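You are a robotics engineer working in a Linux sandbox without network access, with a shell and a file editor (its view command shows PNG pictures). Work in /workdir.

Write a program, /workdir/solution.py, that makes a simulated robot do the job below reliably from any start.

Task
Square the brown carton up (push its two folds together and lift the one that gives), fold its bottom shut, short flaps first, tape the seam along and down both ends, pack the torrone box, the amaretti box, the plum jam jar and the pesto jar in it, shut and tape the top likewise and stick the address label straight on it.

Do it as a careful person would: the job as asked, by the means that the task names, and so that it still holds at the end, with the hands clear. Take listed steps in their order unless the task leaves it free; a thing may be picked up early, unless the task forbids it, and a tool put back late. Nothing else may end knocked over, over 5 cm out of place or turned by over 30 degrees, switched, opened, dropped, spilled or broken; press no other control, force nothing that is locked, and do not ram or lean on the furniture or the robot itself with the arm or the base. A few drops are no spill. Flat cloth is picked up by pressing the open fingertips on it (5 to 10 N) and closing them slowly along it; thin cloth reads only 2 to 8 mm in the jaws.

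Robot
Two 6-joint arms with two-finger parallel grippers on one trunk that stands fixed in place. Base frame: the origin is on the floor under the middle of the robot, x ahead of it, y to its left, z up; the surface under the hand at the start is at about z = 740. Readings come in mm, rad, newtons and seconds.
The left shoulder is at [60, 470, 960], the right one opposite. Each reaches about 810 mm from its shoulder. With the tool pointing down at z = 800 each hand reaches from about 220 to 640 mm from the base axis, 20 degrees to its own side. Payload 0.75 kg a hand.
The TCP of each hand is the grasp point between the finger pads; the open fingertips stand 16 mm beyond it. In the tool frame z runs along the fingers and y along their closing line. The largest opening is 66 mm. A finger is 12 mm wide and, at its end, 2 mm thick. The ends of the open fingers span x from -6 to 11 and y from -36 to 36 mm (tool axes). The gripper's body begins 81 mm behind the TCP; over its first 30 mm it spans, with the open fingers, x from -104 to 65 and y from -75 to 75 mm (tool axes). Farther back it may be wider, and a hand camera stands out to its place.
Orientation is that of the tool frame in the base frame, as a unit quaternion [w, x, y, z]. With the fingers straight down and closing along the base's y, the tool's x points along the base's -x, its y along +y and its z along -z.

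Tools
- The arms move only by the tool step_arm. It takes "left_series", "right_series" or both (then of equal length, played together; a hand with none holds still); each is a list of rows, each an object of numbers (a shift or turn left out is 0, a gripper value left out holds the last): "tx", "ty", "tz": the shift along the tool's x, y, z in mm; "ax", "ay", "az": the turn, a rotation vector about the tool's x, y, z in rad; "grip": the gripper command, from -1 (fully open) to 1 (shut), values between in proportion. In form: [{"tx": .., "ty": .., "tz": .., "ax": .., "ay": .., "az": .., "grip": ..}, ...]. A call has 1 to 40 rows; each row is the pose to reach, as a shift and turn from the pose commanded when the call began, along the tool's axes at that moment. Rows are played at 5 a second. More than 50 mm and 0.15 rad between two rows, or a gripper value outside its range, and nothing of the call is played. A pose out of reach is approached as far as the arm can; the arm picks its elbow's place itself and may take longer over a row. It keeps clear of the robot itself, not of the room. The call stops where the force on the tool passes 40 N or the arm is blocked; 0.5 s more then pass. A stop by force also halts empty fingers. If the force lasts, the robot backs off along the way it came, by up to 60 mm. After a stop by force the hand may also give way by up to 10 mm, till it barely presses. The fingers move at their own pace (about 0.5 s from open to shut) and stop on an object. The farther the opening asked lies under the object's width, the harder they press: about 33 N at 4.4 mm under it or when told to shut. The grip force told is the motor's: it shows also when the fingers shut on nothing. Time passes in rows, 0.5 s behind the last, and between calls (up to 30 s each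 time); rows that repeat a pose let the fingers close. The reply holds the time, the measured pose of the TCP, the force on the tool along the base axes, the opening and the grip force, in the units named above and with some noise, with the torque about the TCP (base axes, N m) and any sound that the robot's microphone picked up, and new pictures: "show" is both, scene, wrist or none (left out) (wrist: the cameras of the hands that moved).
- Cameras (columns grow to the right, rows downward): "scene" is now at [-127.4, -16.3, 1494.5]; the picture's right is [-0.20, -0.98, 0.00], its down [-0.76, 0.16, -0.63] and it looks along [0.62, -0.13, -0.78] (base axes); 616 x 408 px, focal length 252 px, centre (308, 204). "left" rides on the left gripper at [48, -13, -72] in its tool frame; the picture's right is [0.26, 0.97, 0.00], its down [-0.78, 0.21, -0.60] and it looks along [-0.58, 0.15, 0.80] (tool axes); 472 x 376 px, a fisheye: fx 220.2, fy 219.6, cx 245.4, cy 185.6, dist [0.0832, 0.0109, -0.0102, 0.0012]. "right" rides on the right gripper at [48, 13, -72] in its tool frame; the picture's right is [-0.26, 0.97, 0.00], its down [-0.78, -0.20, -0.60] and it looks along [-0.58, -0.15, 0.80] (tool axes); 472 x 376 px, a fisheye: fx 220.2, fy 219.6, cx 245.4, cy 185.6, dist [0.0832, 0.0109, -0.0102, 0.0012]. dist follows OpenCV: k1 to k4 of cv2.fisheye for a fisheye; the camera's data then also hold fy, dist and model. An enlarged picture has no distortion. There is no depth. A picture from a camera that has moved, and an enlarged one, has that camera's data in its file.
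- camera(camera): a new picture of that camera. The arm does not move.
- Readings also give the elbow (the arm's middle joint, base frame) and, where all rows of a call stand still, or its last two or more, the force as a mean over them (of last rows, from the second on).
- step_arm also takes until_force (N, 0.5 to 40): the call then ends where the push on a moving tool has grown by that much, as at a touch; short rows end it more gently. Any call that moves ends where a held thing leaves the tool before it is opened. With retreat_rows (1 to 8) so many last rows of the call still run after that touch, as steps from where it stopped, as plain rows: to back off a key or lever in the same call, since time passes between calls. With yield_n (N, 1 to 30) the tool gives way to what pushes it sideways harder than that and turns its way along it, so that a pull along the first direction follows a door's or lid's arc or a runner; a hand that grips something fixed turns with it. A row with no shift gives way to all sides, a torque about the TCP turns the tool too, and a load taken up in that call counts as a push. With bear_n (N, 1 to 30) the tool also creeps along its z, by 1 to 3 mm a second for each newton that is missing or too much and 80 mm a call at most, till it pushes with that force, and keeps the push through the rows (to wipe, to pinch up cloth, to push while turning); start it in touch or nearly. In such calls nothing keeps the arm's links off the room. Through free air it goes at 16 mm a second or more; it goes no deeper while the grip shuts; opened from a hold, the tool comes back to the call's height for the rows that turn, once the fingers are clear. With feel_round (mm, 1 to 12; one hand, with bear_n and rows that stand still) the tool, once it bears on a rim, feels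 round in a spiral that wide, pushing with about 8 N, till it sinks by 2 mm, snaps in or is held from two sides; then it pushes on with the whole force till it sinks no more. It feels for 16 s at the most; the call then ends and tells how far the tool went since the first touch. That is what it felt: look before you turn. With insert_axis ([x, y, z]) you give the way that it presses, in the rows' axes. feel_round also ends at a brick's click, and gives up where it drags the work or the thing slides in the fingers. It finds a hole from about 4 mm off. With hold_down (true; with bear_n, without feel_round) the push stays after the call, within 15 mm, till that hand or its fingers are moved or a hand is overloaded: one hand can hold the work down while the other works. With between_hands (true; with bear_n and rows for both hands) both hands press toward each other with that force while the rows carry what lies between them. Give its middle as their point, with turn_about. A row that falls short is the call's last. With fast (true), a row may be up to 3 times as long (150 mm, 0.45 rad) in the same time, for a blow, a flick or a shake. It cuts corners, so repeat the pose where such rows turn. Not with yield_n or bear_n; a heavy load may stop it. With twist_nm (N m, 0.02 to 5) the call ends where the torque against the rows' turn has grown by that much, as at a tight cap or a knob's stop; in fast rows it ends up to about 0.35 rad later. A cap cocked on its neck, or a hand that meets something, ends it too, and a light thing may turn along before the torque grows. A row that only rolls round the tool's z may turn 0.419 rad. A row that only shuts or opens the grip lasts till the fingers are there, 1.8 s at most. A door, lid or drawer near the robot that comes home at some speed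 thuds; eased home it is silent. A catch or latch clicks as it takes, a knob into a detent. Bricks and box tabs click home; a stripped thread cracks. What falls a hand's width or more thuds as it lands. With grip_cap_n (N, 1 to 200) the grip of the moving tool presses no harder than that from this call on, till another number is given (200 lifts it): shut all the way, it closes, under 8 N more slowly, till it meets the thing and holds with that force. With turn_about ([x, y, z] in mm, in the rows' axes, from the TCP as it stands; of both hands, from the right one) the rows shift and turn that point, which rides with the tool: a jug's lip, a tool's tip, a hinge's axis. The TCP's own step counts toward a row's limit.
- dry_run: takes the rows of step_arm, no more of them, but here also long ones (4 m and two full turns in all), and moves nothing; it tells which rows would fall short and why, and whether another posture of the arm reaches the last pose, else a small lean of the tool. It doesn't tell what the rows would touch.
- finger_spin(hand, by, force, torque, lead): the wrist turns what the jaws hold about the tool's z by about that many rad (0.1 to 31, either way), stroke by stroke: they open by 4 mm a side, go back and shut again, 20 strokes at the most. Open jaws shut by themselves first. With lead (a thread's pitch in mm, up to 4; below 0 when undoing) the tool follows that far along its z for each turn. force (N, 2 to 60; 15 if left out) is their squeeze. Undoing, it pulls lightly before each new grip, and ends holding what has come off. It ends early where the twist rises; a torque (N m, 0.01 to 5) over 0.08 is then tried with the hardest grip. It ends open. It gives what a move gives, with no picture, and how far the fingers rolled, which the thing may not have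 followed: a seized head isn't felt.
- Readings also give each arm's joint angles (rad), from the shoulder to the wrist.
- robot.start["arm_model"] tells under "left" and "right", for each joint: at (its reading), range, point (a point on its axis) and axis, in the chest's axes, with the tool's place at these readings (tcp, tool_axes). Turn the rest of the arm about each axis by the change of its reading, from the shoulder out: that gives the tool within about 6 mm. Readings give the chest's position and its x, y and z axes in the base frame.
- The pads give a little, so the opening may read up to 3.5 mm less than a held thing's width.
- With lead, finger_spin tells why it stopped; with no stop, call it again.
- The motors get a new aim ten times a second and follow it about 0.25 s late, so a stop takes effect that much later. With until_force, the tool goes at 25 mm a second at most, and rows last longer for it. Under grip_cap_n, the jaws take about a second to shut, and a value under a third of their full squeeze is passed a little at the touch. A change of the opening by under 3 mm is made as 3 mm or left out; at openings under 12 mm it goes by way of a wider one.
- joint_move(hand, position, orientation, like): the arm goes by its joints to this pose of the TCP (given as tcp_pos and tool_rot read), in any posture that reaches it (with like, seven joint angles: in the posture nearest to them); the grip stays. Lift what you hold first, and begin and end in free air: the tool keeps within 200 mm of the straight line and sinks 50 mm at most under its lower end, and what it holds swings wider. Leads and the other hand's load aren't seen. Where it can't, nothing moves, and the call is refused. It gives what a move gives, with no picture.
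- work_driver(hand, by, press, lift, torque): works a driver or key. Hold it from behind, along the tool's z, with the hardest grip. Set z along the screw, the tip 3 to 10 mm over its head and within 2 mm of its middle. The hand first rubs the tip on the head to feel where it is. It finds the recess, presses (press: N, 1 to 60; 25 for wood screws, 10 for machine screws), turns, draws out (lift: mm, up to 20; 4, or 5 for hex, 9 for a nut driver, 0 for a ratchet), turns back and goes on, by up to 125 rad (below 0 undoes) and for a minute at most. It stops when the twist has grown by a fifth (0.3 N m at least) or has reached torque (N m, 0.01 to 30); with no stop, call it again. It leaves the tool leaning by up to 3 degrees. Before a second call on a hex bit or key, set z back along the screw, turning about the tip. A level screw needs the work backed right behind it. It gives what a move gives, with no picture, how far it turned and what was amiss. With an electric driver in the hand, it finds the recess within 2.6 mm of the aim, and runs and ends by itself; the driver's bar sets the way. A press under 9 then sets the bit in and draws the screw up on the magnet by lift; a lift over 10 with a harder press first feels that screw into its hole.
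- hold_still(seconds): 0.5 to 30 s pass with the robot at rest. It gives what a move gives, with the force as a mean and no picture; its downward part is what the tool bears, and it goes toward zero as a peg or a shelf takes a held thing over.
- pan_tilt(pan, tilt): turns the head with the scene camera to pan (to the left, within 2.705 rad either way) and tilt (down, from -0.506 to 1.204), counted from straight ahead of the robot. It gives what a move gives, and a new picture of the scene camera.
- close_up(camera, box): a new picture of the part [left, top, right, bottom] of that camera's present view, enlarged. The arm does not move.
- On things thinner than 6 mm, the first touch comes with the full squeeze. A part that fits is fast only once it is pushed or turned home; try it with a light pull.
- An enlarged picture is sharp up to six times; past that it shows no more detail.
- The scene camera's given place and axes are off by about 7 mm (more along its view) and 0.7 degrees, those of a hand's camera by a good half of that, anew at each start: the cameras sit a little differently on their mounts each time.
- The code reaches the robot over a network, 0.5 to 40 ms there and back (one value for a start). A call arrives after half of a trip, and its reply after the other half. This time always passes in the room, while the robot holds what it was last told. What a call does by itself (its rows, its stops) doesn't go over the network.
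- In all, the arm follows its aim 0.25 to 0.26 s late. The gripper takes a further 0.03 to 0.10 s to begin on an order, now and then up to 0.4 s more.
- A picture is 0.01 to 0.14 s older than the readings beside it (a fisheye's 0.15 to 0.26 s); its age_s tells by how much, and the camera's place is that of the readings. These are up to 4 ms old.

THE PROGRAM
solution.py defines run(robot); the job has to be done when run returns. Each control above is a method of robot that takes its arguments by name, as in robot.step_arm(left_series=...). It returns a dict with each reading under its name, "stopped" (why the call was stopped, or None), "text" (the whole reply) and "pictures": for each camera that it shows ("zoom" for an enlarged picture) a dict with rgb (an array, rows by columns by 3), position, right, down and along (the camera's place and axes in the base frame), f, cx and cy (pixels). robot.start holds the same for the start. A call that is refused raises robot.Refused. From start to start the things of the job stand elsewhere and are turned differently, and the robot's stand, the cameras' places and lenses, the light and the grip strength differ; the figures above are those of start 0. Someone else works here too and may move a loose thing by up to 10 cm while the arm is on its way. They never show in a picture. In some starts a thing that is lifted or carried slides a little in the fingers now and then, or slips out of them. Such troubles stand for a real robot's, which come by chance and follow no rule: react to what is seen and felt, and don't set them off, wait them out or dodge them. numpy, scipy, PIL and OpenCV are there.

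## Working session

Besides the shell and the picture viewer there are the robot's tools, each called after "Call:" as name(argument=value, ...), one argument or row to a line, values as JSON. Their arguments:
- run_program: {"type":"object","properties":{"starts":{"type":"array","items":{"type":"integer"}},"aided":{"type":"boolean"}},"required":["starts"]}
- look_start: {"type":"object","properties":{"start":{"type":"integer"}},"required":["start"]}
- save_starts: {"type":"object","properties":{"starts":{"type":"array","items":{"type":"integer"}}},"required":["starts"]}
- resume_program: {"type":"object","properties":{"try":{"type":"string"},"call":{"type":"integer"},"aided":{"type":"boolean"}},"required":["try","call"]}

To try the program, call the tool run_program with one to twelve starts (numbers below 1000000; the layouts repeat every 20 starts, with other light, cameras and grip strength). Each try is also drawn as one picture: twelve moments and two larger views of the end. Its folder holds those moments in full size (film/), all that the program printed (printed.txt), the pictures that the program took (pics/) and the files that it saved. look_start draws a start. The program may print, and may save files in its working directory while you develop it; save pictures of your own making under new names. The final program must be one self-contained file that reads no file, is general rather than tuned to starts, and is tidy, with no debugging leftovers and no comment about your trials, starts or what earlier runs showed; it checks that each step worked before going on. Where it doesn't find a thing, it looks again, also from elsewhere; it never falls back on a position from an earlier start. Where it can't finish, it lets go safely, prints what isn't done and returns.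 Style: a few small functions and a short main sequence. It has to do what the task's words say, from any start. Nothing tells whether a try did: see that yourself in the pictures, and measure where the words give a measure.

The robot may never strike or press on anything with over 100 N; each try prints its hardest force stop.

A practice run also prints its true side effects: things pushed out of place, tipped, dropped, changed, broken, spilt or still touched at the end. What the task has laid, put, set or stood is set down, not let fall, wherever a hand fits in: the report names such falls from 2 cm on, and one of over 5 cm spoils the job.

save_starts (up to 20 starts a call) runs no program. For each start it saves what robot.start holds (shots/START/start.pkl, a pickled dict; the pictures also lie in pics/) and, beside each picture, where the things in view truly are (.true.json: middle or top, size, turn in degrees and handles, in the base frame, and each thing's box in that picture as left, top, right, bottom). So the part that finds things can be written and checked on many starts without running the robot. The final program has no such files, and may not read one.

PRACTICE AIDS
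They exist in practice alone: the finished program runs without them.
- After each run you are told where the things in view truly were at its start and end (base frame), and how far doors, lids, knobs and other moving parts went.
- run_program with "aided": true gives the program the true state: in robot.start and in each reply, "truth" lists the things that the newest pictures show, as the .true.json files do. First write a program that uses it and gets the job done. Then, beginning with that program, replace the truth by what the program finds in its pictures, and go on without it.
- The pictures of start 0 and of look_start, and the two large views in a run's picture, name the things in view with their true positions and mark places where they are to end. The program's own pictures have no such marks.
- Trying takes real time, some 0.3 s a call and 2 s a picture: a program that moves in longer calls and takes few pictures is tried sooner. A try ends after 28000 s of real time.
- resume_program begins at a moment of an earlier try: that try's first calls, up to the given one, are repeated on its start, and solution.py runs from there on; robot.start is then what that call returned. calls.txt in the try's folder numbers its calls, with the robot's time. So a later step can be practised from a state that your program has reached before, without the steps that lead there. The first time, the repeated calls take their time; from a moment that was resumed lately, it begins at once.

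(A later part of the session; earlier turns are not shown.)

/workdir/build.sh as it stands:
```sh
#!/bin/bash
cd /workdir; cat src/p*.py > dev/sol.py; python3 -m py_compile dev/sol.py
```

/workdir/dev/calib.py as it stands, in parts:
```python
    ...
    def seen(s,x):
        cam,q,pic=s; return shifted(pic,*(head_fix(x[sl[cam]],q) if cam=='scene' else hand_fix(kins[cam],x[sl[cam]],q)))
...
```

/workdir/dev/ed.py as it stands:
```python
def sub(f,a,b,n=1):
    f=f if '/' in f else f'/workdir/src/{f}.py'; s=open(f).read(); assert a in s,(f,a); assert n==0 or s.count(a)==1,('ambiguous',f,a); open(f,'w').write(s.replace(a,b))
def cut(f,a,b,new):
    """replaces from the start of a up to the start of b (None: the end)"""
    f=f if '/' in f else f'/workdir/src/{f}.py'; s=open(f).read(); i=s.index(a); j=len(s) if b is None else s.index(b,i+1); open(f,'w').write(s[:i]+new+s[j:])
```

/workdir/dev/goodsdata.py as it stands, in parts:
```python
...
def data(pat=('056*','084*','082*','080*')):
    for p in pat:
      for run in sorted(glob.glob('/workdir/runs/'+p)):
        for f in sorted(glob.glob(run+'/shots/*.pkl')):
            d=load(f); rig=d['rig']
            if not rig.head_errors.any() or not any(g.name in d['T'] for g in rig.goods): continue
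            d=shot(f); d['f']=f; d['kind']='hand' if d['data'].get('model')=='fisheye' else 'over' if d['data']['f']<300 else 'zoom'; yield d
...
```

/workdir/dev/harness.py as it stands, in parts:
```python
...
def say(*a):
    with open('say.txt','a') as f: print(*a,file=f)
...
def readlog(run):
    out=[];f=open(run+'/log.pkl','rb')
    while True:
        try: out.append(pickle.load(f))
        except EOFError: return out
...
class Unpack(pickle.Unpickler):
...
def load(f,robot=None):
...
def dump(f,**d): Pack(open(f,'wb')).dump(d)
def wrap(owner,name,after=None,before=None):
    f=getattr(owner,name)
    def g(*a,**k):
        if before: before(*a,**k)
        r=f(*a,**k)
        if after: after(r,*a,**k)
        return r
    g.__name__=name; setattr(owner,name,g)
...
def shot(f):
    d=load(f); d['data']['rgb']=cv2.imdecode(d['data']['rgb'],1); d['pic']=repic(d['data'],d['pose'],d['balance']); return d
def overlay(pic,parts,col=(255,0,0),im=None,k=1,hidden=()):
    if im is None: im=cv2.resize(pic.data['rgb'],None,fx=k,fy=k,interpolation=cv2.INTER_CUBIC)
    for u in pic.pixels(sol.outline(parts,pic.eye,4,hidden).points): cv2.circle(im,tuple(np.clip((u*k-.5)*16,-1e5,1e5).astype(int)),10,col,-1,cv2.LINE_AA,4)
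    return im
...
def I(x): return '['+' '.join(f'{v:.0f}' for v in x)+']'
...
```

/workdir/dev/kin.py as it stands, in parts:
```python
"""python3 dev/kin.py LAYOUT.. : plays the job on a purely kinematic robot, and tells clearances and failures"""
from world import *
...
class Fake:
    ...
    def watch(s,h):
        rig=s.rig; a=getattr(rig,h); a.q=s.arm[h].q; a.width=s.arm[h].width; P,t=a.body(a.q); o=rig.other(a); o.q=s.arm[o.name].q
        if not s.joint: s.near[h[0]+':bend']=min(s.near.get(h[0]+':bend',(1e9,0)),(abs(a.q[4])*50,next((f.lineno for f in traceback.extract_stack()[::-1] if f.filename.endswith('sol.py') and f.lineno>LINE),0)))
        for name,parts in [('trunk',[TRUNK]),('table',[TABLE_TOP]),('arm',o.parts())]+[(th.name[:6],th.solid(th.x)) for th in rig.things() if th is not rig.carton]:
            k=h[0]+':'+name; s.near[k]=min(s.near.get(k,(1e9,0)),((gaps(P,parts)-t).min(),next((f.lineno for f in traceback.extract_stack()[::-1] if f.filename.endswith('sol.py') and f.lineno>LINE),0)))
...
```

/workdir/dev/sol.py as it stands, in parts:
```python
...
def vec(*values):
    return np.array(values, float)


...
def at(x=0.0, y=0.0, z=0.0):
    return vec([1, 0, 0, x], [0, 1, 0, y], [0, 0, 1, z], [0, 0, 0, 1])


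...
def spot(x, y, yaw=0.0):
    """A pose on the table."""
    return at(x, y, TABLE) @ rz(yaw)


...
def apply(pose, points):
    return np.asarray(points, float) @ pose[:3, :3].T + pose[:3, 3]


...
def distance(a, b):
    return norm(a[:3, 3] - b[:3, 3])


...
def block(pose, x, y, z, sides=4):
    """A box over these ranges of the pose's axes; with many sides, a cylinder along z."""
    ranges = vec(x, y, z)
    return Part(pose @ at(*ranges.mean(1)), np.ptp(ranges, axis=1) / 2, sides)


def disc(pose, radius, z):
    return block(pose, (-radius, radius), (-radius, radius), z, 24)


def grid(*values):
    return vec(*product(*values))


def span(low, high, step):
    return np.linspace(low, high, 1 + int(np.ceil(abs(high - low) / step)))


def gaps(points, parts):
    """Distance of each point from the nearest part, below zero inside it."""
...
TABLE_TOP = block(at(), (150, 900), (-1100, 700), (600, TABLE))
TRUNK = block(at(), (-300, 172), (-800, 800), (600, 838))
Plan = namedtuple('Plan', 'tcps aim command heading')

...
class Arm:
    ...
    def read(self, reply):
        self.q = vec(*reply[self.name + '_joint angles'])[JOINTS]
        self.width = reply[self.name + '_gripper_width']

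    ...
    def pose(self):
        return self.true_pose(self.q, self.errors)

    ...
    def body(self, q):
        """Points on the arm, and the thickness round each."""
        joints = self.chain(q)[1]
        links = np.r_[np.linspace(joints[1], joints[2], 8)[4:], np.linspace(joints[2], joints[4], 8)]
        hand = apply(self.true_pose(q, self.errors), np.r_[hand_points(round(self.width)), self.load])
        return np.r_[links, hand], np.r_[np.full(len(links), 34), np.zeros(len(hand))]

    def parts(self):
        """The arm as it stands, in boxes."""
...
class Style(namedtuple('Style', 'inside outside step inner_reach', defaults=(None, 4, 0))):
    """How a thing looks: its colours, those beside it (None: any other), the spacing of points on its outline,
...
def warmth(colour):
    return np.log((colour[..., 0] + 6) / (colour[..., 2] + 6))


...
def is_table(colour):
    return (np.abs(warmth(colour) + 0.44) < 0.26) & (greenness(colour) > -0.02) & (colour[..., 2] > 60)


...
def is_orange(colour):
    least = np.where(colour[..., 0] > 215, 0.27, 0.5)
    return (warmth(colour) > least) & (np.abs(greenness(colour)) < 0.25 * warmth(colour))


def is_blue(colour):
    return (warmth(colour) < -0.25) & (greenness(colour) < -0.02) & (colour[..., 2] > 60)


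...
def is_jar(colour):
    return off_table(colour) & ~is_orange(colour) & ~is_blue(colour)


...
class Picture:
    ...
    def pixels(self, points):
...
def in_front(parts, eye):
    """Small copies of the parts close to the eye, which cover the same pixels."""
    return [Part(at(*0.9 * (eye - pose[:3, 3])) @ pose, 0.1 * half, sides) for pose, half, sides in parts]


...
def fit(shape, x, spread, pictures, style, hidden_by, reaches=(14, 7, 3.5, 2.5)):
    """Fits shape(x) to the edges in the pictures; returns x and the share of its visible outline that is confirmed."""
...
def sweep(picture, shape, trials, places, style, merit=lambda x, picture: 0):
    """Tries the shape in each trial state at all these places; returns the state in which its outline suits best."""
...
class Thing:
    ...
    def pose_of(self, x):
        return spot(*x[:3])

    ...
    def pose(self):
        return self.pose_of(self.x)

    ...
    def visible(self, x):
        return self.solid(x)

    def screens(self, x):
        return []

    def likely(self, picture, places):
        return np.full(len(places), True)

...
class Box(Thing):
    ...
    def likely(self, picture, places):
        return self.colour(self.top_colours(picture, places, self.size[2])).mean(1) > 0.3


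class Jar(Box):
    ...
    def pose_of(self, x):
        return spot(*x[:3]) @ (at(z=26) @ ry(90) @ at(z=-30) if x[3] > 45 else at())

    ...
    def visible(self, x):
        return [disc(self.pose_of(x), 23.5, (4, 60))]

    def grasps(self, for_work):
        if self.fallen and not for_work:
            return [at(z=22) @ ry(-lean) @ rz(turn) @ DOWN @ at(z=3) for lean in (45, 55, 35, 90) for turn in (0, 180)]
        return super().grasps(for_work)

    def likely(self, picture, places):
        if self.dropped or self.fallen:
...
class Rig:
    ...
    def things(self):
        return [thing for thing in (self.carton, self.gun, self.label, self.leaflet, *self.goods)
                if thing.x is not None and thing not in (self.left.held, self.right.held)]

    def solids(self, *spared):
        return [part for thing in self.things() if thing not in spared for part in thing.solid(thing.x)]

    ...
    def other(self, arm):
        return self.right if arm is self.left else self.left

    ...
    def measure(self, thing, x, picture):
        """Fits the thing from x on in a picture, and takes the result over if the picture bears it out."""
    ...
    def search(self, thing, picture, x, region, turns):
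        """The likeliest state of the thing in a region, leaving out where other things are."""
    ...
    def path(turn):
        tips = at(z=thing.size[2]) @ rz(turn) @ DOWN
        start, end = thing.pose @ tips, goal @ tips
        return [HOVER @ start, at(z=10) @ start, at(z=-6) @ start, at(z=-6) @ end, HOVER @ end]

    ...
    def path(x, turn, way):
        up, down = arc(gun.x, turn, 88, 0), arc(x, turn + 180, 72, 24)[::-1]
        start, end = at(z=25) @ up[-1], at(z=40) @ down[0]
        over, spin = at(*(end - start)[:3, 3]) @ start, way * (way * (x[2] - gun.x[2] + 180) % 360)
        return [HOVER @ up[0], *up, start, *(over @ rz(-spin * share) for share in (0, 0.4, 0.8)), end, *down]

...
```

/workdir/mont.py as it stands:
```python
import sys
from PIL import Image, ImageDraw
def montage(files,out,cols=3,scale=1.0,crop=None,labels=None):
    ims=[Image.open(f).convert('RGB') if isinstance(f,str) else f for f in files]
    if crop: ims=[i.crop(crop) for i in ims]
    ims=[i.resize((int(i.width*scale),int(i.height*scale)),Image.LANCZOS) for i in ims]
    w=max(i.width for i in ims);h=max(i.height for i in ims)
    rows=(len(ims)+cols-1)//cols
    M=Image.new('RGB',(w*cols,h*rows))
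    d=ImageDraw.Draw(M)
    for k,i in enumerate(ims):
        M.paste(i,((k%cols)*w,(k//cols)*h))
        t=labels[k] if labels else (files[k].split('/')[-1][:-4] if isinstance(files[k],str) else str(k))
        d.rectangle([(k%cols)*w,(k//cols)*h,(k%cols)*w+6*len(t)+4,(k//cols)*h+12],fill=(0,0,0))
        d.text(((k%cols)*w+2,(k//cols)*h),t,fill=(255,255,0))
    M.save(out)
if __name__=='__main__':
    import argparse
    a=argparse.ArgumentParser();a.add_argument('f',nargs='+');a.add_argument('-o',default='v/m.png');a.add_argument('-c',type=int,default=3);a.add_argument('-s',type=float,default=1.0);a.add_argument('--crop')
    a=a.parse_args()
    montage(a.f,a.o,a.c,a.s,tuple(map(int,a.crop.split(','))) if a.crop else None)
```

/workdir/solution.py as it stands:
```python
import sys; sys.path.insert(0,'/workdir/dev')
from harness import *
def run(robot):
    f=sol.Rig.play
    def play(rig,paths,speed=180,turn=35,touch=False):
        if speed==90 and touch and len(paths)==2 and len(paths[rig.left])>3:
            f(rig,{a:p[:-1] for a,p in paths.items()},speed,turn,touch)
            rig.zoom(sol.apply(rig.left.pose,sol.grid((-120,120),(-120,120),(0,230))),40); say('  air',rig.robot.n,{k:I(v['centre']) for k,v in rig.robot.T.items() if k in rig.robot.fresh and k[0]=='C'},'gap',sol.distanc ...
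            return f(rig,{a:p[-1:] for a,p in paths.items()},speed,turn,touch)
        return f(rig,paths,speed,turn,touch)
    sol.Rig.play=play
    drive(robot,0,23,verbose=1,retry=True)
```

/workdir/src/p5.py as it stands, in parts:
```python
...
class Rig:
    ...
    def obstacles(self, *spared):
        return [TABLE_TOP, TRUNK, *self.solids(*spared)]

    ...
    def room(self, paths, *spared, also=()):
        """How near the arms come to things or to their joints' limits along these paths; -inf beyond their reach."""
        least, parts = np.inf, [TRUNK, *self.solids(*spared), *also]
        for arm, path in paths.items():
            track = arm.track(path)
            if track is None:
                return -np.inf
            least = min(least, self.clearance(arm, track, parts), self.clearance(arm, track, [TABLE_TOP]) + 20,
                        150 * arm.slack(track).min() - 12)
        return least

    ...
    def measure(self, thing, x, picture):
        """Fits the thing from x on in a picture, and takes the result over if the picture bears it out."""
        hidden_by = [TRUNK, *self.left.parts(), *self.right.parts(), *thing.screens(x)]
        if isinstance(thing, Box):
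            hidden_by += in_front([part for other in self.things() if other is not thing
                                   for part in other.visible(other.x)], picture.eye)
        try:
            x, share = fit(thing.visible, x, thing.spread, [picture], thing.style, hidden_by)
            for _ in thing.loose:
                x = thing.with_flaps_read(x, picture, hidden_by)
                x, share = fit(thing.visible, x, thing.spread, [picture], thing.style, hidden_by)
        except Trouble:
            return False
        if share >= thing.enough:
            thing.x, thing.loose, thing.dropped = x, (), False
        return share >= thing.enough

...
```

```bash
cd /workdir && cat dev/ov.py; sed -n 10,22p runs/093_start116/say.txt | cut -c1-120; ls runs/093_start116/shots | tr '\n' ' ' | cut -c200-900
```

```text
"""ov.py cols scale RUN:N[:thing].. : shots with the outline of the things as believed before the picture -> v/a.png"""
import sys; sys.path[:0]=['/workdir/dev','/workdir']
from harness import *
from mont import montage
from PIL import Image
ims=[]
for a in sys.argv[3:]:
    run,n,*w=a.split(':'); d=shot(glob.glob(f'/workdir/runs/{run if run[-1]=="/" else run+"*/"}shots/{int(n):04d}.pkl')[0]); rig=d['rig']; im=d['data']['rgb'].copy()
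    for th in (rig.carton,rig.gun,rig.label,*rig.goods):
        if th.x is not None and any(th.name.startswith(k) for k in w): overlay(d['pic'],th.visible(th.x),im=im)
    ims.append(Image.fromarray(im))
montage(ims,'/workdir/v/a.png',int(sys.argv[1]),float(sys.argv[2]),labels=sys.argv[3:])
== 1 call 156 t 133 real 129
   257 hand pesto j 0.74 [248 104 0 0] err[10 0 0] 
  ! 261 left hand out of reach, approached as far as the arm can row 12 (row 12: the arm would meet the robot's body; sh
   RETRY 261 'a hand is held up') set_aside:1706 move_to:1596 carry:1574 reach:911
  ! 262 left hand out of reach, approached as far as the arm can row 1 (row 1: the arm would meet the robot's body; shor
   280 hand pesto j 0.72 [240 111 0 0] err[11 1 0] 
  ! 284 left hand out of reach, approached as far as the arm can row 12 (row 12: the arm would meet the robot's body; sh
   RETRY 284 'a hand is held up') set_aside:1706 move_to:1596 carry:1574 reach:911
  ! 285 left hand out of reach, approached as far as the arm can row 1 (row 1: the arm would meet the robot's body; shor
   303 hand pesto j 0.74 [231 121 0 0] err[11 1 0] 
  ! 309 left hand out of reach, approached as far as the arm can row 11 (row 11: the arm would meet the robot's body; sh
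   RETRY 309 'a hand is held up') set_aside:1706 move_to:1596 carry:1574 reach:911
  ! 310 left hand out of reach, approached as far as the arm can row 1 (row 1: the arm would meet the robot's body; shor
059.pkl 0062.pkl 0065.pkl 0069.pkl 0073.pkl 0076.pkl 0080.pkl 0083.pkl 0086.pkl 0088.pkl 0090.pkl 0091.pkl 0092.pkl 0093.pkl 0094.pkl 0095.pkl 0096.pkl 0097.pkl 0098.pkl 0099.pkl 0100.pkl 0101.pkl 0102.pkl 0103.pkl 0104.pkl 0105.pkl 0106.pkl 0107.pkl 0110.pkl 0112.pkl 0120.pkl 0121.pkl 0122.pkl 0123.pkl 0124.pkl 0125.pkl 0126.pkl 0127.pkl 0128.pkl 0129.pkl 0130.pkl 0131.pkl 0132.pkl 0135.pkl 0137.pkl 0145.pkl 0146.pkl 0147.pkl 0148.pkl 0149.pkl 0150.pkl 0151.pkl 0152.pkl 0153.pkl 0154.pkl 0155.pkl 0157.pkl 0161.pkl 0166.pkl 0179.pkl 0180.pkl 0184.pkl 0189.pkl 0202.pkl 0203.pkl 0207.pkl 0210.pkl 0224.pkl 0225.pkl 0229.pkl 0234.pkl 0249.pkl 0250.pkl 0254.pkl 0257.pkl 0271.pkl 0275.pkl 0280.pkl 
```

```bash
cd /workdir && python3 - <<'E'
import sys; sys.path[:0]=['/workdir/dev','/workdir']
from harness import *
from sol import *
ims=[]
for n in (101,103,106,254,257,303):
    d=shot(f'runs/093_start116/shots/{n:04d}.pkl'); rig=d['rig']; im=d['data']['rgb'].copy(); j=rig.goods[2]
    for name in('plum jam jar','pesto jar'):
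        if name in d['T']: overlay(d['pic'],j.visible(np.r_[d['T'][name]['centre'][:2],0,0]),im=im,hidden=[TRUNK])
    print(n,[None if g.x is None else I(g.x) for g in rig.goods],I(rig.head_errors*10),rig.edges)
    ims.append(cv2.copyMakeBorder(im,0,408-im.shape[0],0,616-im.shape[1],0))
cv2.imwrite('v/a.png',cv2.resize(np.vstack([np.hstack(ims[:3]),np.hstack(ims[3:])]),None,fx=.85,fy=.85,interpolation=cv2.INTER_AREA)[...,::-1])
L=readlog('runs/093_start116'); a=rig.left
for n,name,kw,r in L[257:264]:
    a.read(r) if 'left_joint angles' in r else 0; P,t=a.body(a.q); g=gaps(P,[TRUNK])-t; print(n,name,I(a.pose[:3,3]),I(a.pose[:3,0]*100),I(a.pose[:3,2]*100),g.min().round(),I(apply(inv(a.pose),P[g.argmin()])),[v for k,v in r.items() if 'reach' in k])
E
```

```text
101 ['[308 46 91]', '[411 108 62]', None, None] [-10 42 -90 6 -2 -0] (195, np.float64(-948.0), np.float64(452.0))
103 ['[308 46 91]', '[411 108 62]', '[240 106 0 0]', None] [-10 42 -90 6 -2 -0] (195, np.float64(-948.0), np.float64(452.0))
106 ['[308 46 91]', '[411 108 62]', '[240 106 0 0]', None] [-10 42 -90 6 -2 -0] (195, np.float64(-948.0), np.float64(452.0))
254 ['[581 399 -0]', '[431 400 1]', '[583 308 0 0]', '[240 106 0 0]'] [-10 42 -90 6 -2 -0] (195, np.float64(-948.0), np.float64(452.0))
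257 ['[581 399 -0]', '[431 400 1]', '[583 308 0 0]', '[245 104 0 0]'] [-10 42 -90 6 -2 -0] (195, np.float64(-948.0), np.float64(452.0))
303 ['[581 399 -0]', '[431 400 1]', '[583 308 0 0]', '[227 120 -0 0]'] [-10 42 -90 6 -2 -0] (195, np.float64(-948.0), np.float64(452.0))
257 camera [227 120 794] [100 0 0] [0 -0 -100] 33.0 [-23 -57 -52] []
258 step_arm [249 105 760] [100 -0 -0] [-0 0 -100] 33.0 [-89 22 -111] []
259 step_arm [249 105 759] [100 -0 -0] [-0 -0 -100] 32.0 [-89 -22 -111] []
260 step_arm [248 106 772] [100 0 -0] [-0 1 -100] 45.0 [-89 22 -111] []
261 step_arm [253 386 776] [100 2 1] [1 -1 -100] 48.0 [-115 -22 -111] ["row 12 (row 12: the arm would meet the robot's body; short by 9.0 mm and 0.0 rad)"]
262 step_arm [253 386 776] [100 2 1] [1 -1 -100] 48.0 [-115 -22 -111] ["row 1 (row 1: the arm would meet the robot's body; short by 14.0 mm and 0.017 rad)"]
263 step_arm [241 196 762] [100 -1 0] [0 0 -100] 35.0 [-115 22 -111] []
```

View /workdir/v/a.png

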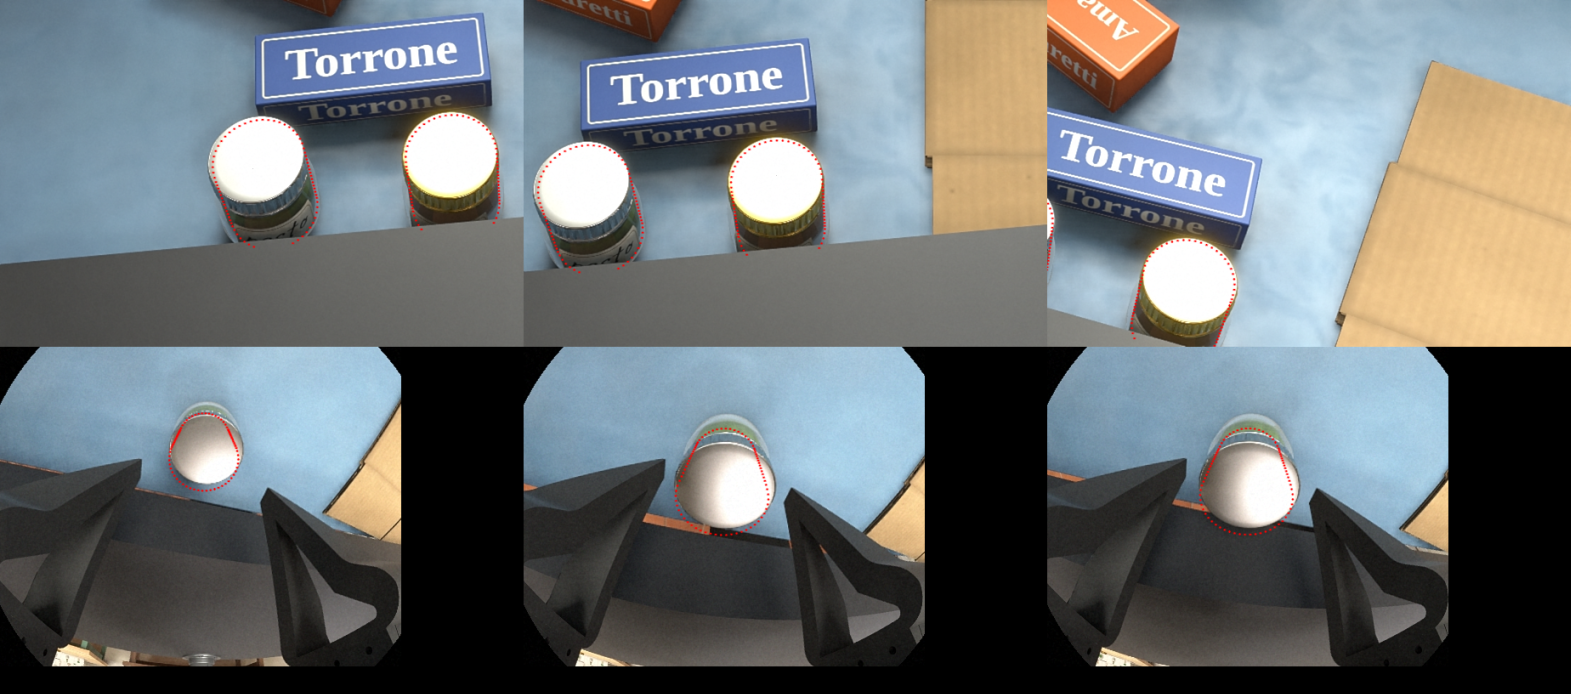

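```bash
cd /workdir && ls dev; du -sh runs; ls -d runs/0[789]*/shots | wc -l; cat > dev/jartest.py <<'E'
"""jartest.py build | run : the head zooms in which a jar was looked for"""
import sys; sys.path[:0]=['/workdir/dev','/workdir']
from harness import *
from sol import *
if sys.argv[1]=='build':
    out=[]; seen=set()
    for run in sorted(glob.glob('/workdir/runs/0[6-9]*_start*'),reverse=True):
        s=run.split('start')[1]
        if not os.path.exists(run+'/ck_0.pkl') or not os.path.exists(run+'/ck_1.pkl') or s in seen: continue
        try: n0,n1=load(run+'/ck_0.pkl')['n'],load(run+'/ck_1.pkl')['n']
        except Exception as e: continue
        seen.add(s); got=set()
        for f in sorted(glob.glob(run+'/shots/*.pkl')):
            if not n0<int(f[-8:-4])<=n1: continue
            d=shot(f); p=d['pic']
            if d['camera']!='scene' or p.data['f']<700: continue
            for name in('plum jam jar','pesto jar'):
                if name in d['T'] and name not in got and d['rig'].goods[1].x is not None:
                    u=p.pixels(vec(d['T'][name]['centre']))[0]
                    if abs(u[0]-308)<170 and abs(u[1]-204)<110: got.add(name); out.append((f,name))
    pickle.dump(out,open('/workdir/state/jars.pkl','wb')); print(len(out),sorted(map(int,seen)))
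else:
    share=[0]; wrap(sol,'fit',lambda r,*a,**k:share.__setitem__(0,r[1])); res=[]
    for f,name in pickle.load(open('/workdir/state/jars.pkl','rb')):
        d=shot(f); rig=d['rig']; j=rig.goods[2]; t=vec(*d['T'][name]['centre'][:2]); other=d['T'].get('pesto jar' if name[1]=='l' else 'plum jam jar')
        rig.goods[3].x=other and np.r_[other['centre'][:2],0,0]; j.x=None; x=np.r_[t+(12,-9),0,0]
        x=rig.search(j,d['pic'],x,x[:2,None]+(-65,65),[0]); ok=rig.measure(j,x,d['pic']); e=(j.x if ok else x)[:2]-t; res.append((share[0],norm(e),norm(x[:2]-t)))
        if not ok or share[0]<.58 or norm(e)>9 or norm(x[:2]-t)>11: print(f.split('/')[3],f[-8:-4],name[:5],ok,f'{share[0]:.2f}',I(x[:2]-t),I(e))
    print(np.percentile(res,(5,50,95),axis=0).T*[[100],[1],[1]])
E
python3 dev/jartest.py build; time python3 dev/jartest.py run
```

```text
__pycache__
after.py
base.py
cal.pkl
calib.py
calls.py
ed.py
exp_lay.py
fake.py
farflap.py
fitarm.py
flapdata.py
flaptest.py
fric.py
geo.py
goodsdata.py
goodstest.py
gunerr.py
guntest.py
gunx.py
harness.py
holdsearch.py
jarcol.py
jartest.py
jartest2.py
kin.py
lay.py
mask.py
motion.py
ov.py
pics.py
plot.py
scan.py
scan2.py
scan3.py
scan4.py
searchtest.py
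sol.py
stroke.py
t1.py
t2.py
t3.py
t4.py
t5.py
t6.py
t7.py
t8.py
tapeprof.py
tapetest.py
tcal.py
tfind.py
vision.py
world.py
6.7G	runs
64
46 [0, 1, 2, 3, 4, 5, 6, 7, 8, 9, 10, 11, 12, 13, 14, 15, 16, 17, 109, 114, 116, 117, 119]
093_start119 0105 pesto True 0.62 [-3 11] [-2 9]
093_start119 0107 plum  True 0.58 [-8 6] [-8 5]
093_start117 0106 pesto True 0.49 [-3 1] [-3 2]
093_start116 0103 plum  False 0.37 [17 1] [17 1]
093_start109 0108 pesto True 0.49 [-3 6] [-1 6]
091_start9 0109 pesto True 0.58 [-8 1] [-8 -1]
091_start6 0107 plum  True 0.68 [-8 1] [-10 1]
091_start12 0115 plum  True 0.78 [-8 -4] [-9 -3]
090_start7 0110 plum  True 0.61 [-8 1] [-10 2]
090_start2 0110 plum  False 0.31 [2 1] [2 1]
088_start4 0108 plum  True 0.55 [17 6] [3 2]
088_start17 0106 pesto True 0.47 [-3 1] [-5 3]
088_start0 0107 pesto True 0.56 [-3 6] [-2 5]
087_start10 0109 pesto True 0.58 [-3 6] [-4 7]
[[47.8 67.3 87.1]
 [ 2.2  4.8  9.7]
 [ 2.2  5.  11.1]]
real	0m1.946s
user	0m2.089s
sys	0m0.060s
```

```bash
cd /workdir && python3 - <<'E'
import sys; sys.path[:0]=['/workdir/dev','/workdir']
from harness import *
from sol import *
rows=[]
for f,name in pickle.load(open('/workdir/state/jars.pkl','rb')):
    k=f.split('/')[3][4:]+name[:2]
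    if k not in 'start119pl start117pe start116pl start109pe start9pe start2pl start4pl start17pe start0pe start10pe start116pe start7pl'.split(): continue
    d=shot(f); p=d['pic']; u=p.pixels(vec(d['T'][name]['centre']))[0]; c=cv2.getRectSubPix(p.image,(200,200),tuple(u))
    m=np.zeros_like(c); m[is_jar(c)]=(255,255,255); m[is_table(c)]=(0,120,160); m[is_orange(c)]=(255,120,0); m[is_blue(c)]=(0,0,255); m[is_jar(c)&(warmth(c)<-.25)]=(255,0,255)
    rows.append(np.hstack([c,m]).clip(0,255).astype(np.uint8)); cv2.putText(rows[-1],k,(2,12),0,.45,(255,0,0))
cv2.imwrite('v/a.png',np.vstack([np.hstack(rows[i:i+3]) for i in range(0,12,3)])[...,::-1])
E
```

```text
(no output)
```

View /workdir/v/a.png

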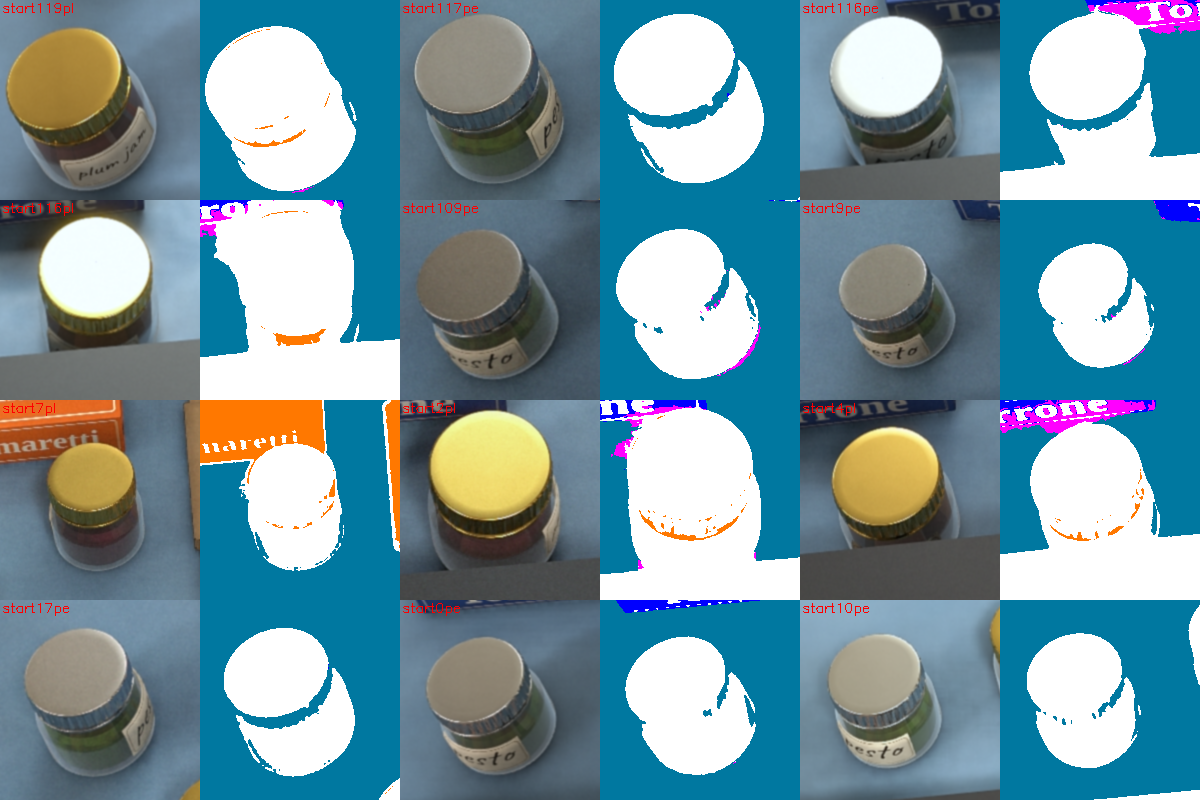

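```bash
cd /workdir && cat > /tmp/j.py <<'E'
import sys; sys.path[:0]=['/workdir/dev','/workdir']
from harness import *
from sol import *
S=[(f,name,shot(f)) for f,name in pickle.load(open('/workdir/state/jars.pkl','rb'))]
# hand views
H=[]
if not os.path.exists('/workdir/state/jarsh.pkl'):
    for run in sorted(glob.glob('/workdir/runs/0[89][038]_start*')):
        if not os.path.exists(run+'/ck_1.pkl'): continue
        n1=load(run+'/ck_1.pkl')['n']
        for f in sorted(glob.glob(run+'/shots/*.pkl')):
            if int(f[-8:-4])<=n1: continue
            d=load(f)
            if d['camera']!='left' or d['rig'].left.held: continue
            for name in('plum jam jar','pesto jar'):
                t=d['T'].get(name)
                if t and norm(vec(*t['centre'][:2])-d['rig'].left.pose[:2,3])<40 and abs(t['centre'][2]-770)<2: H.append((f,name))
    pickle.dump(H,open('/workdir/state/jarsh.pkl','wb'))
H=[(f,name,shot(f)) for f,name in pickle.load(open('/workdir/state/jarsh.pkl','rb'))]; print(len(H))
def lid(r): return lambda x:[disc(spot(*x[:2]),r,(59.5,60))]
def test(tag,sw_shape,sw_style,shape,style,mask,reaches=(14,7,3.5,2.5)):
  for D,kind in((S,'head'),(H,'hand')):
    res=[]; bad=[]
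    for f,name,d in D:
        rig=d['rig']; p=d['pic']; j=rig.goods[2]; t=vec(*d['T'][name]['centre'][:2]); other=d['T'].get('pesto jar' if name[1]=='l' else 'plum jam jar')
        rig.goods[3].x=other and np.r_[other['centre'][:2],0,0]; j.x=None; x=np.r_[t+(12,-9),0,0]
        pl=grid(span(x[0]-65,x[0]+65,5),span(x[1]-65,x[1]+65,5)); pl=pl[gaps(np.c_[pl,np.full(len(pl),750)],rig.solids(j))>15]; pl=pl[j.likely(p,pl)]
        x0=sweep(p,sw_shape or j.visible,[(0,0)],pl,sw_style)
        hid=[TRUNK,*rig.left.parts(),*rig.right.parts()]+(in_front([q for o in rig.things() if o is not j for q in o.visible(o.x)],p.eye) if mask else [])
        x,sh=fit(shape or j.visible,x0,j.spread,[p],style,hid,reaches); e=x[:2]-t
        old=fit(j.visible,np.r_[t,0,0],j.spread,[p],j.style,hid)[0][:2]
        res.append((sh*100,norm(e),norm(x[:2]-old),norm(x0[:2]-x[:2])))
        if sh<.6 or norm(x[:2]-old)>4: bad.append(f"{f.split('/')[3][9:]}{name[:2]}{sh:.2f}{I(e)}")
    print(tag,kind,'share/err/vs old/vs sweep',np.percentile(res,(0,5,50,100),axis=0).T.round().astype(int).tolist(),bad[:7])
bright=lambda c:(warmth(c)>-.16)&(c[...,1]>70)
test('old',None,Style(is_jar),None,Style(off_table,is_table),1)
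test('V1',None,Style(is_jar),lid(22.5),Style(is_lid,anything),0)
test('V1m',None,Style(is_jar),lid(22.5),Style(is_lid,anything),1)
test('V2',lid(22.5),Style(is_metal),lid(22.5),Style(is_lid,anything),0)
test('V2r21',lid(21.5),Style(is_metal),lid(21.5),Style(is_lid,anything),0)
test('V2r23',lid(23.5),Style(is_metal),lid(23.5),Style(is_lid,anything),0)
E
python3 /tmp/j.py
```

```text
209
old head share/err/vs old/vs sweep [[31, 48, 67, 97], [0, 2, 5, 13], [0, 0, 1, 14], [0, 1, 2, 15]] ['119pl0.58[-8 5]', '117pe0.49[-3 2]', '116pl0.37[13 -0]', '109pe0.49[-1 6]', '9pe0.58[-8 -1]', '6pl0.68[-10 1]', '12pl0.78[-9 -3]']
old hand share/err/vs old/vs sweep [[45, 59, 77, 100], [1, 2, 5, 15], [0, 0, 0, 5], [0, 1, 2, 8]] ['11pl0.59[0 -6]', '15pe0.45[-2 -4]', '15pe0.46[2 -3]', '15pe0.56[2 -2]', '4pl0.58[-8 -0]', '4pl0.58[-9 -1]', '4pe0.59[-1 2]']
V1 head share/err/vs old/vs sweep [[52, 62, 68, 100], [1, 1, 4, 11], [0, 1, 2, 5], [0, 0, 1, 17]] ['116pl0.70[3 1]', '109pe0.68[-4 6]', '15pl0.78[-1 -1]', '4pe0.66[1 1]', '10pl0.52[-2 7]']
V1 hand share/err/vs old/vs sweep [[42, 48, 66, 100], [0, 2, 4, 13], [0, 1, 2, 5], [0, 1, 2, 9]] ['0pe0.52[-4 -1]', '0pl0.44[-7 -1]', '0pl0.48[-4 -1]', '0pl0.54[-4 -1]', '1pe0.54[2 2]', '1pl0.56[-1 2]', '1pl0.58[0 5]']
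V1m head share/err/vs old/vs sweep [[52, 60, 70, 100], [1, 1, 5, 11], [0, 1, 2, 5], [0, 0, 2, 17]] ['116pl0.55[4 1]', '109pe0.68[-4 6]', '15pl0.78[-1 -1]', '4pe0.66[1 1]', '10pl0.52[-2 7]']
V1m hand share/err/vs old/vs sweep [[42, 48, 66, 100], [0, 2, 4, 13], [0, 1, 2, 5], [0, 1, 2, 9]] ['0pe0.52[-4 -1]', '0pl0.44[-7 -1]', '0pl0.48[-4 -1]', '0pl0.54[-4 -1]', '1pe0.54[2 2]', '1pl0.56[-1 2]', '1pl0.58[0 5]']
V2 head share/err/vs old/vs sweep [[58, 60, 69, 86], [1, 1, 5, 11], [0, 1, 2, 6], [0, 0, 1, 10]] ['119pl0.64[-4 10]', '117pe0.72[1 6]', '114pl0.60[1 4]', '109pe0.68[-4 6]', '16pl0.58[-0 1]', '15pl0.76[2 -2]', '13pl0.64[6 0]']
V2 hand share/err/vs old/vs sweep [[42, 54, 69, 100], [0, 1, 5, 50], [0, 1, 2, 53], [0, 1, 3, 9]] ['0pl0.70[-1 -2]', '0pl0.48[-4 -1]', '0pl0.56[-7 -0]', '0pl0.68[-10 -0]', '1pe0.60[5 2]', '1pe0.78[5 3]', '1pl0.68[5 4]']
V2r21 head share/err/vs old/vs sweep [[40, 50, 57, 74], [0, 1, 5, 42], [2, 2, 3, 38], [0, 0, 1, 6]] ['119pl0.52[-2 5]', '117pe0.62[2 2]', '116pe0.50[-2 2]', '116pl0.52[3 -1]', '114pl0.56[1 1]', '109pe0.56[-5 7]', '6pl0.58[-3 -0]']
V2r21 hand share/err/vs old/vs sweep [[32, 43, 56, 90], [0, 1, 6, 94], [0, 1, 4, 98], [0, 1, 3, 12]] ['0pe0.50[-6 -1]', '0pe0.48[-4 -2]', '0pe0.48[1 1]', '0pl0.64[-1 -3]', '0pl0.56[-2 -3]', '0pl0.54[-10 -1]', '0pl0.56[-10 -0]']
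V2r23 head share/err/vs old/vs sweep [[94, 94, 100, 100], [0, 1, 4, 10], [0, 0, 1, 5], [1, 1, 2, 9]] ['119pl0.96[-4 7]', '117pe1.00[1 5]', '109pe1.00[-2 5]', '15pl1.00[0 -2]', '4pe1.00[0 3]', '17pe1.00[-1 5]']
V2r23 hand share/err/vs old/vs sweep [[48, 87, 96, 100], [0, 1, 4, 35], [0, 0, 2, 38], [0, 1, 2, 8]] ['0pe0.92[-3 -1]', '0pe0.98[-2 0]', '0pe0.94[-1 0]', '0pl0.90[-1 0]', '0pl0.88[-2 0]', '0pe0.96[-2 0]', '1pe0.94[4 2]']
```

```bash
cd /workdir && sed -i '/^test(/d' /tmp/j.py && sed -i 's/if sh<.6 or norm(x\[:2\]-old)>4/if sh<.8 or norm(x[:2]-old)>6.5/' /tmp/j.py && cat >> /tmp/j.py <<'E'
nb=lambda c:is_jar(c)&(warmth(c)>-.25)
test('V1 23.5',None,Style(is_jar),lid(23.5),Style(is_lid,anything),0)
test('V1 23.5m',None,Style(is_jar),lid(23.5),Style(is_lid,anything),1)
test('V1 24m',None,Style(is_jar),lid(24),Style(is_lid,anything),1)
test('V2 23.5m',lid(23.5),Style(is_metal),lid(23.5),Style(is_lid,anything),1)
test('V3 23.5m',lid(23.5),Style(is_jar),lid(23.5),Style(is_lid,anything),1)
E
python3 /tmp/j.py
```

```text
209
V1 23.5 head share/err/vs old/vs sweep [[26, 94, 100, 100], [0, 2, 4, 16], [0, 0, 1, 15], [1, 1, 3, 15]] ['4pl0.26[15 5]']
V1 23.5 hand share/err/vs old/vs sweep [[46, 85, 96, 100], [0, 1, 4, 12], [0, 0, 2, 5], [0, 1, 3, 11]] ['11pl0.78[-1 -6]', '17pl0.78[1 3]', '4pl0.50[-6 1]', '1pl0.76[2 3]', '13pl0.46[-0 -1]', '116pl0.78[2 1]']
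V1 23.5m head share/err/vs old/vs sweep [[94, 94, 100, 100], [0, 2, 5, 10], [0, 0, 1, 5], [1, 1, 3, 18]] []
V1 23.5m hand share/err/vs old/vs sweep [[46, 85, 96, 100], [0, 1, 4, 12], [0, 0, 2, 5], [0, 1, 3, 11]] ['11pl0.78[-1 -6]', '17pl0.78[1 3]', '4pl0.55[-5 1]', '4pl0.50[-6 1]', '1pl0.76[2 3]', '13pl0.46[-0 -1]', '116pl0.78[2 1]']
V1 24m head share/err/vs old/vs sweep [[96, 97, 100, 100], [0, 2, 4, 10], [0, 0, 1, 5], [1, 1, 3, 19]] []
V1 24m hand share/err/vs old/vs sweep [[72, 86, 96, 100], [1, 1, 4, 12], [0, 0, 2, 6], [0, 1, 3, 12]] ['4pl0.75[-4 1]', '2pl0.72[-0 -2]']
V2 23.5m head share/err/vs old/vs sweep [[94, 94, 100, 100], [0, 1, 4, 10], [0, 0, 1, 5], [1, 1, 2, 9]] []
V2 23.5m hand share/err/vs old/vs sweep [[48, 88, 96, 100], [0, 1, 4, 35], [0, 0, 2, 38], [0, 1, 2, 8]] ['11pl0.76[-1 -6]', '17pl0.64[3 5]', '4pl0.55[-5 1]', '13pl0.62[-1 -2]', '109pl0.78[-1 2]', '116pl0.48[35 -4]']
V3 23.5m head share/err/vs old/vs sweep [[62, 65, 100, 100], [0, 1, 5, 42], [0, 0, 1, 41], [0, 1, 2, 8]] ['114pl0.64[-33 -8]', '109pl0.64[-31 -5]', '8pl0.70[-35 -17]', '5pl0.76[-42 -6]', '15pl0.68[-38 -9]', '14pl0.68[-33 -9]', '0pl0.62[-36 -6]']
V3 23.5m hand share/err/vs old/vs sweep [[46, 85, 96, 100], [0, 1, 4, 69], [0, 0, 2, 76], [0, 1, 2, 12]] ['17pl0.64[3 5]', '4pl0.55[-5 1]', '13pl0.62[-1 -2]', '13pl0.54[-1 -2]', '13pl0.58[-1 -2]', '2pl0.76[0 -2]', '116pl0.46[35 -4]']
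```

```bash
cd /workdir && grep -n "TRUNK" src/*.py dev/harness.py dev/world.py | cut -c1-170; python3 - <<'E'
import sys; sys.path.insert(0,'dev')
from ed import *
sub('p4','''    def screens(self, x):
        return []

    def likely''','''    def sharpest(self, x):
        """The shape and the style by which it is measured."""
        return self.visible, self.style

    def screens(self, x):
        return []

    def likely''')
sub('p4','''        return [disc(self.pose_of(x), 23.5, (4, 60))]
''','''        return [disc(self.pose_of(x), 23.5, (4, 60))]

    def lid(self, x):
        return [disc(self.pose_of(x), 24, (59.5, 60))]

    def sharpest(self, x):
        return super().sharpest(x) if x[3] > 45 else (self.lid, Style(is_lid, anything))
''')
sub('p5','''        try:
            x, share = fit(thing.visible, x, thing.spread, [picture], thing.style, hidden_by)
''','''        shape, style = thing.sharpest(x)
        try:
            x, share = fit(shape, x, thing.spread, [picture], style, hidden_by)
''')
sub('p5','''                x, share = fit(thing.visible, x, thing.spread, [picture], thing.style, hidden_by)
''','''                x, share = fit(shape, x, thing.spread, [picture], style, hidden_by)
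''')
sub('p2','''TRUNK = block(at(), (-300, 172), (-800, 800), (600, 838))
''','''TRUNK = [block(at(), (-300, 172), (-800, 800), (600, 838)), *(disc(at(60, y), 105, (838, 950)) for y in (-470, 470))]
''')
sub('p5','[TABLE_TOP, TRUNK, *self.solids','[TABLE_TOP, *TRUNK, *self.solids')
sub('p5','np.inf, [TRUNK, *self.solids','np.inf, [*TRUNK, *self.solids')
sub('p5','hidden_by = [TRUNK,','hidden_by = [*TRUNK,')
sub('dev/kin.py',"('trunk',[TRUNK])","('trunk',TRUNK)")
E
./build.sh; python3 dev/jartest.py run; python3 - <<'E'
import glob,re
# all refusals for the robot's body in the logs
import subprocess; print(subprocess.run("grep -l \"robot's body\" runs/0[789]*/say.txt | tr '\\n' ' '",shell=True,capture_output=True,text=True,cwd='/workdir').stdout)
E
sed -i "s/if k in rig.robot.fresh and k\[0\]=='C'}/if k in rig.robot.fresh and k in('C','C back wall')}/" solution.py; grep -n "centre" solution.py | cut -c1-60;  python3 - <<'E'
import sys; sys.path[:0]=['/workdir/dev']
from harness import *
d=shot(sorted(glob.glob('/workdir/runs/093_start119/shots/*.pkl'))[-2]); print({k:v for k,v in d['T'].items() if k in('C','C back wall','C inside top')})
E
```

```text
src/p2.py:11:TRUNK = block(at(), (-300, 172), (-800, 800), (600, 838))
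src/p5.py:87:        return [TABLE_TOP, TRUNK, *self.solids(*spared)]
src/p5.py:99:        least, parts = np.inf, [TRUNK, *self.solids(*spared), *also]
src/p5.py:203:        hidden_by = [TRUNK, *self.left.parts(), *self.right.parts(), *thing.screens(x)]
093_start119 0105 pesto True 1.00 [-3 11] [-3 9]
093_start116 0103 plum  True 1.00 [17 1] [1 1]
088_start4 0108 plum  True 1.00 [17 6] [-1 2]
[[ 97.4 100.  100. ]
 [  1.5   4.5   8. ]
 [  2.2   5.   11.1]]
runs/087_start5/say.txt runs/093_start116/say.txt 
8:            rig.zoom(sol.apply(rig.left.pose,sol.grid((-12
{'C': {'name': 'brown carton', 'centre': [259.0, 12.0, 936.0], 'size': [230.0, 111.0, 4.0], 'yaw': -88.0, 'tilt': 91, 'foot_top_z': [879.0, 992.0]}, 'C back wall': {'name': 'brown carton back wall', 'centre': [423.0, 3.0, 932.0], 'moves': 'turns', 'axis': [0.02, -0.01, 1.0], 'pivot': [424.0, -112.0, 931.0], 'now': 95.0, 'shut_open': [90.0, 0.0]}}
```

```bash
cd /workdir && python3 - <<'E'
s=open('solution.py').read()
a=s.index("say('  air'"); b=s.index("\n",a)
s=s[:a]+"say('  air',rig.robot.n,rig.robot.T['C'],'gap',sol.distance(rig.left.pose,rig.right.pose))"+s[b:]
open('solution.py','w').write(s)
E
cp solution.py dev/air.py; cat solution.py | tail -5
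```

```text
            rig.zoom(sol.apply(rig.left.pose,sol.grid((-120,120),(-120,120),(0,230))),40); say('  air',rig.robot.n,rig.robot.T['C'],'gap',sol.distance(rig.left.pose,rig.right.pose))
            return f(rig,{a:p[-1:] for a,p in paths.items()},speed,turn,touch)
        return f(rig,paths,speed,turn,touch)
    sol.Rig.play=play
    drive(robot,0,23,verbose=1,retry=True)
```

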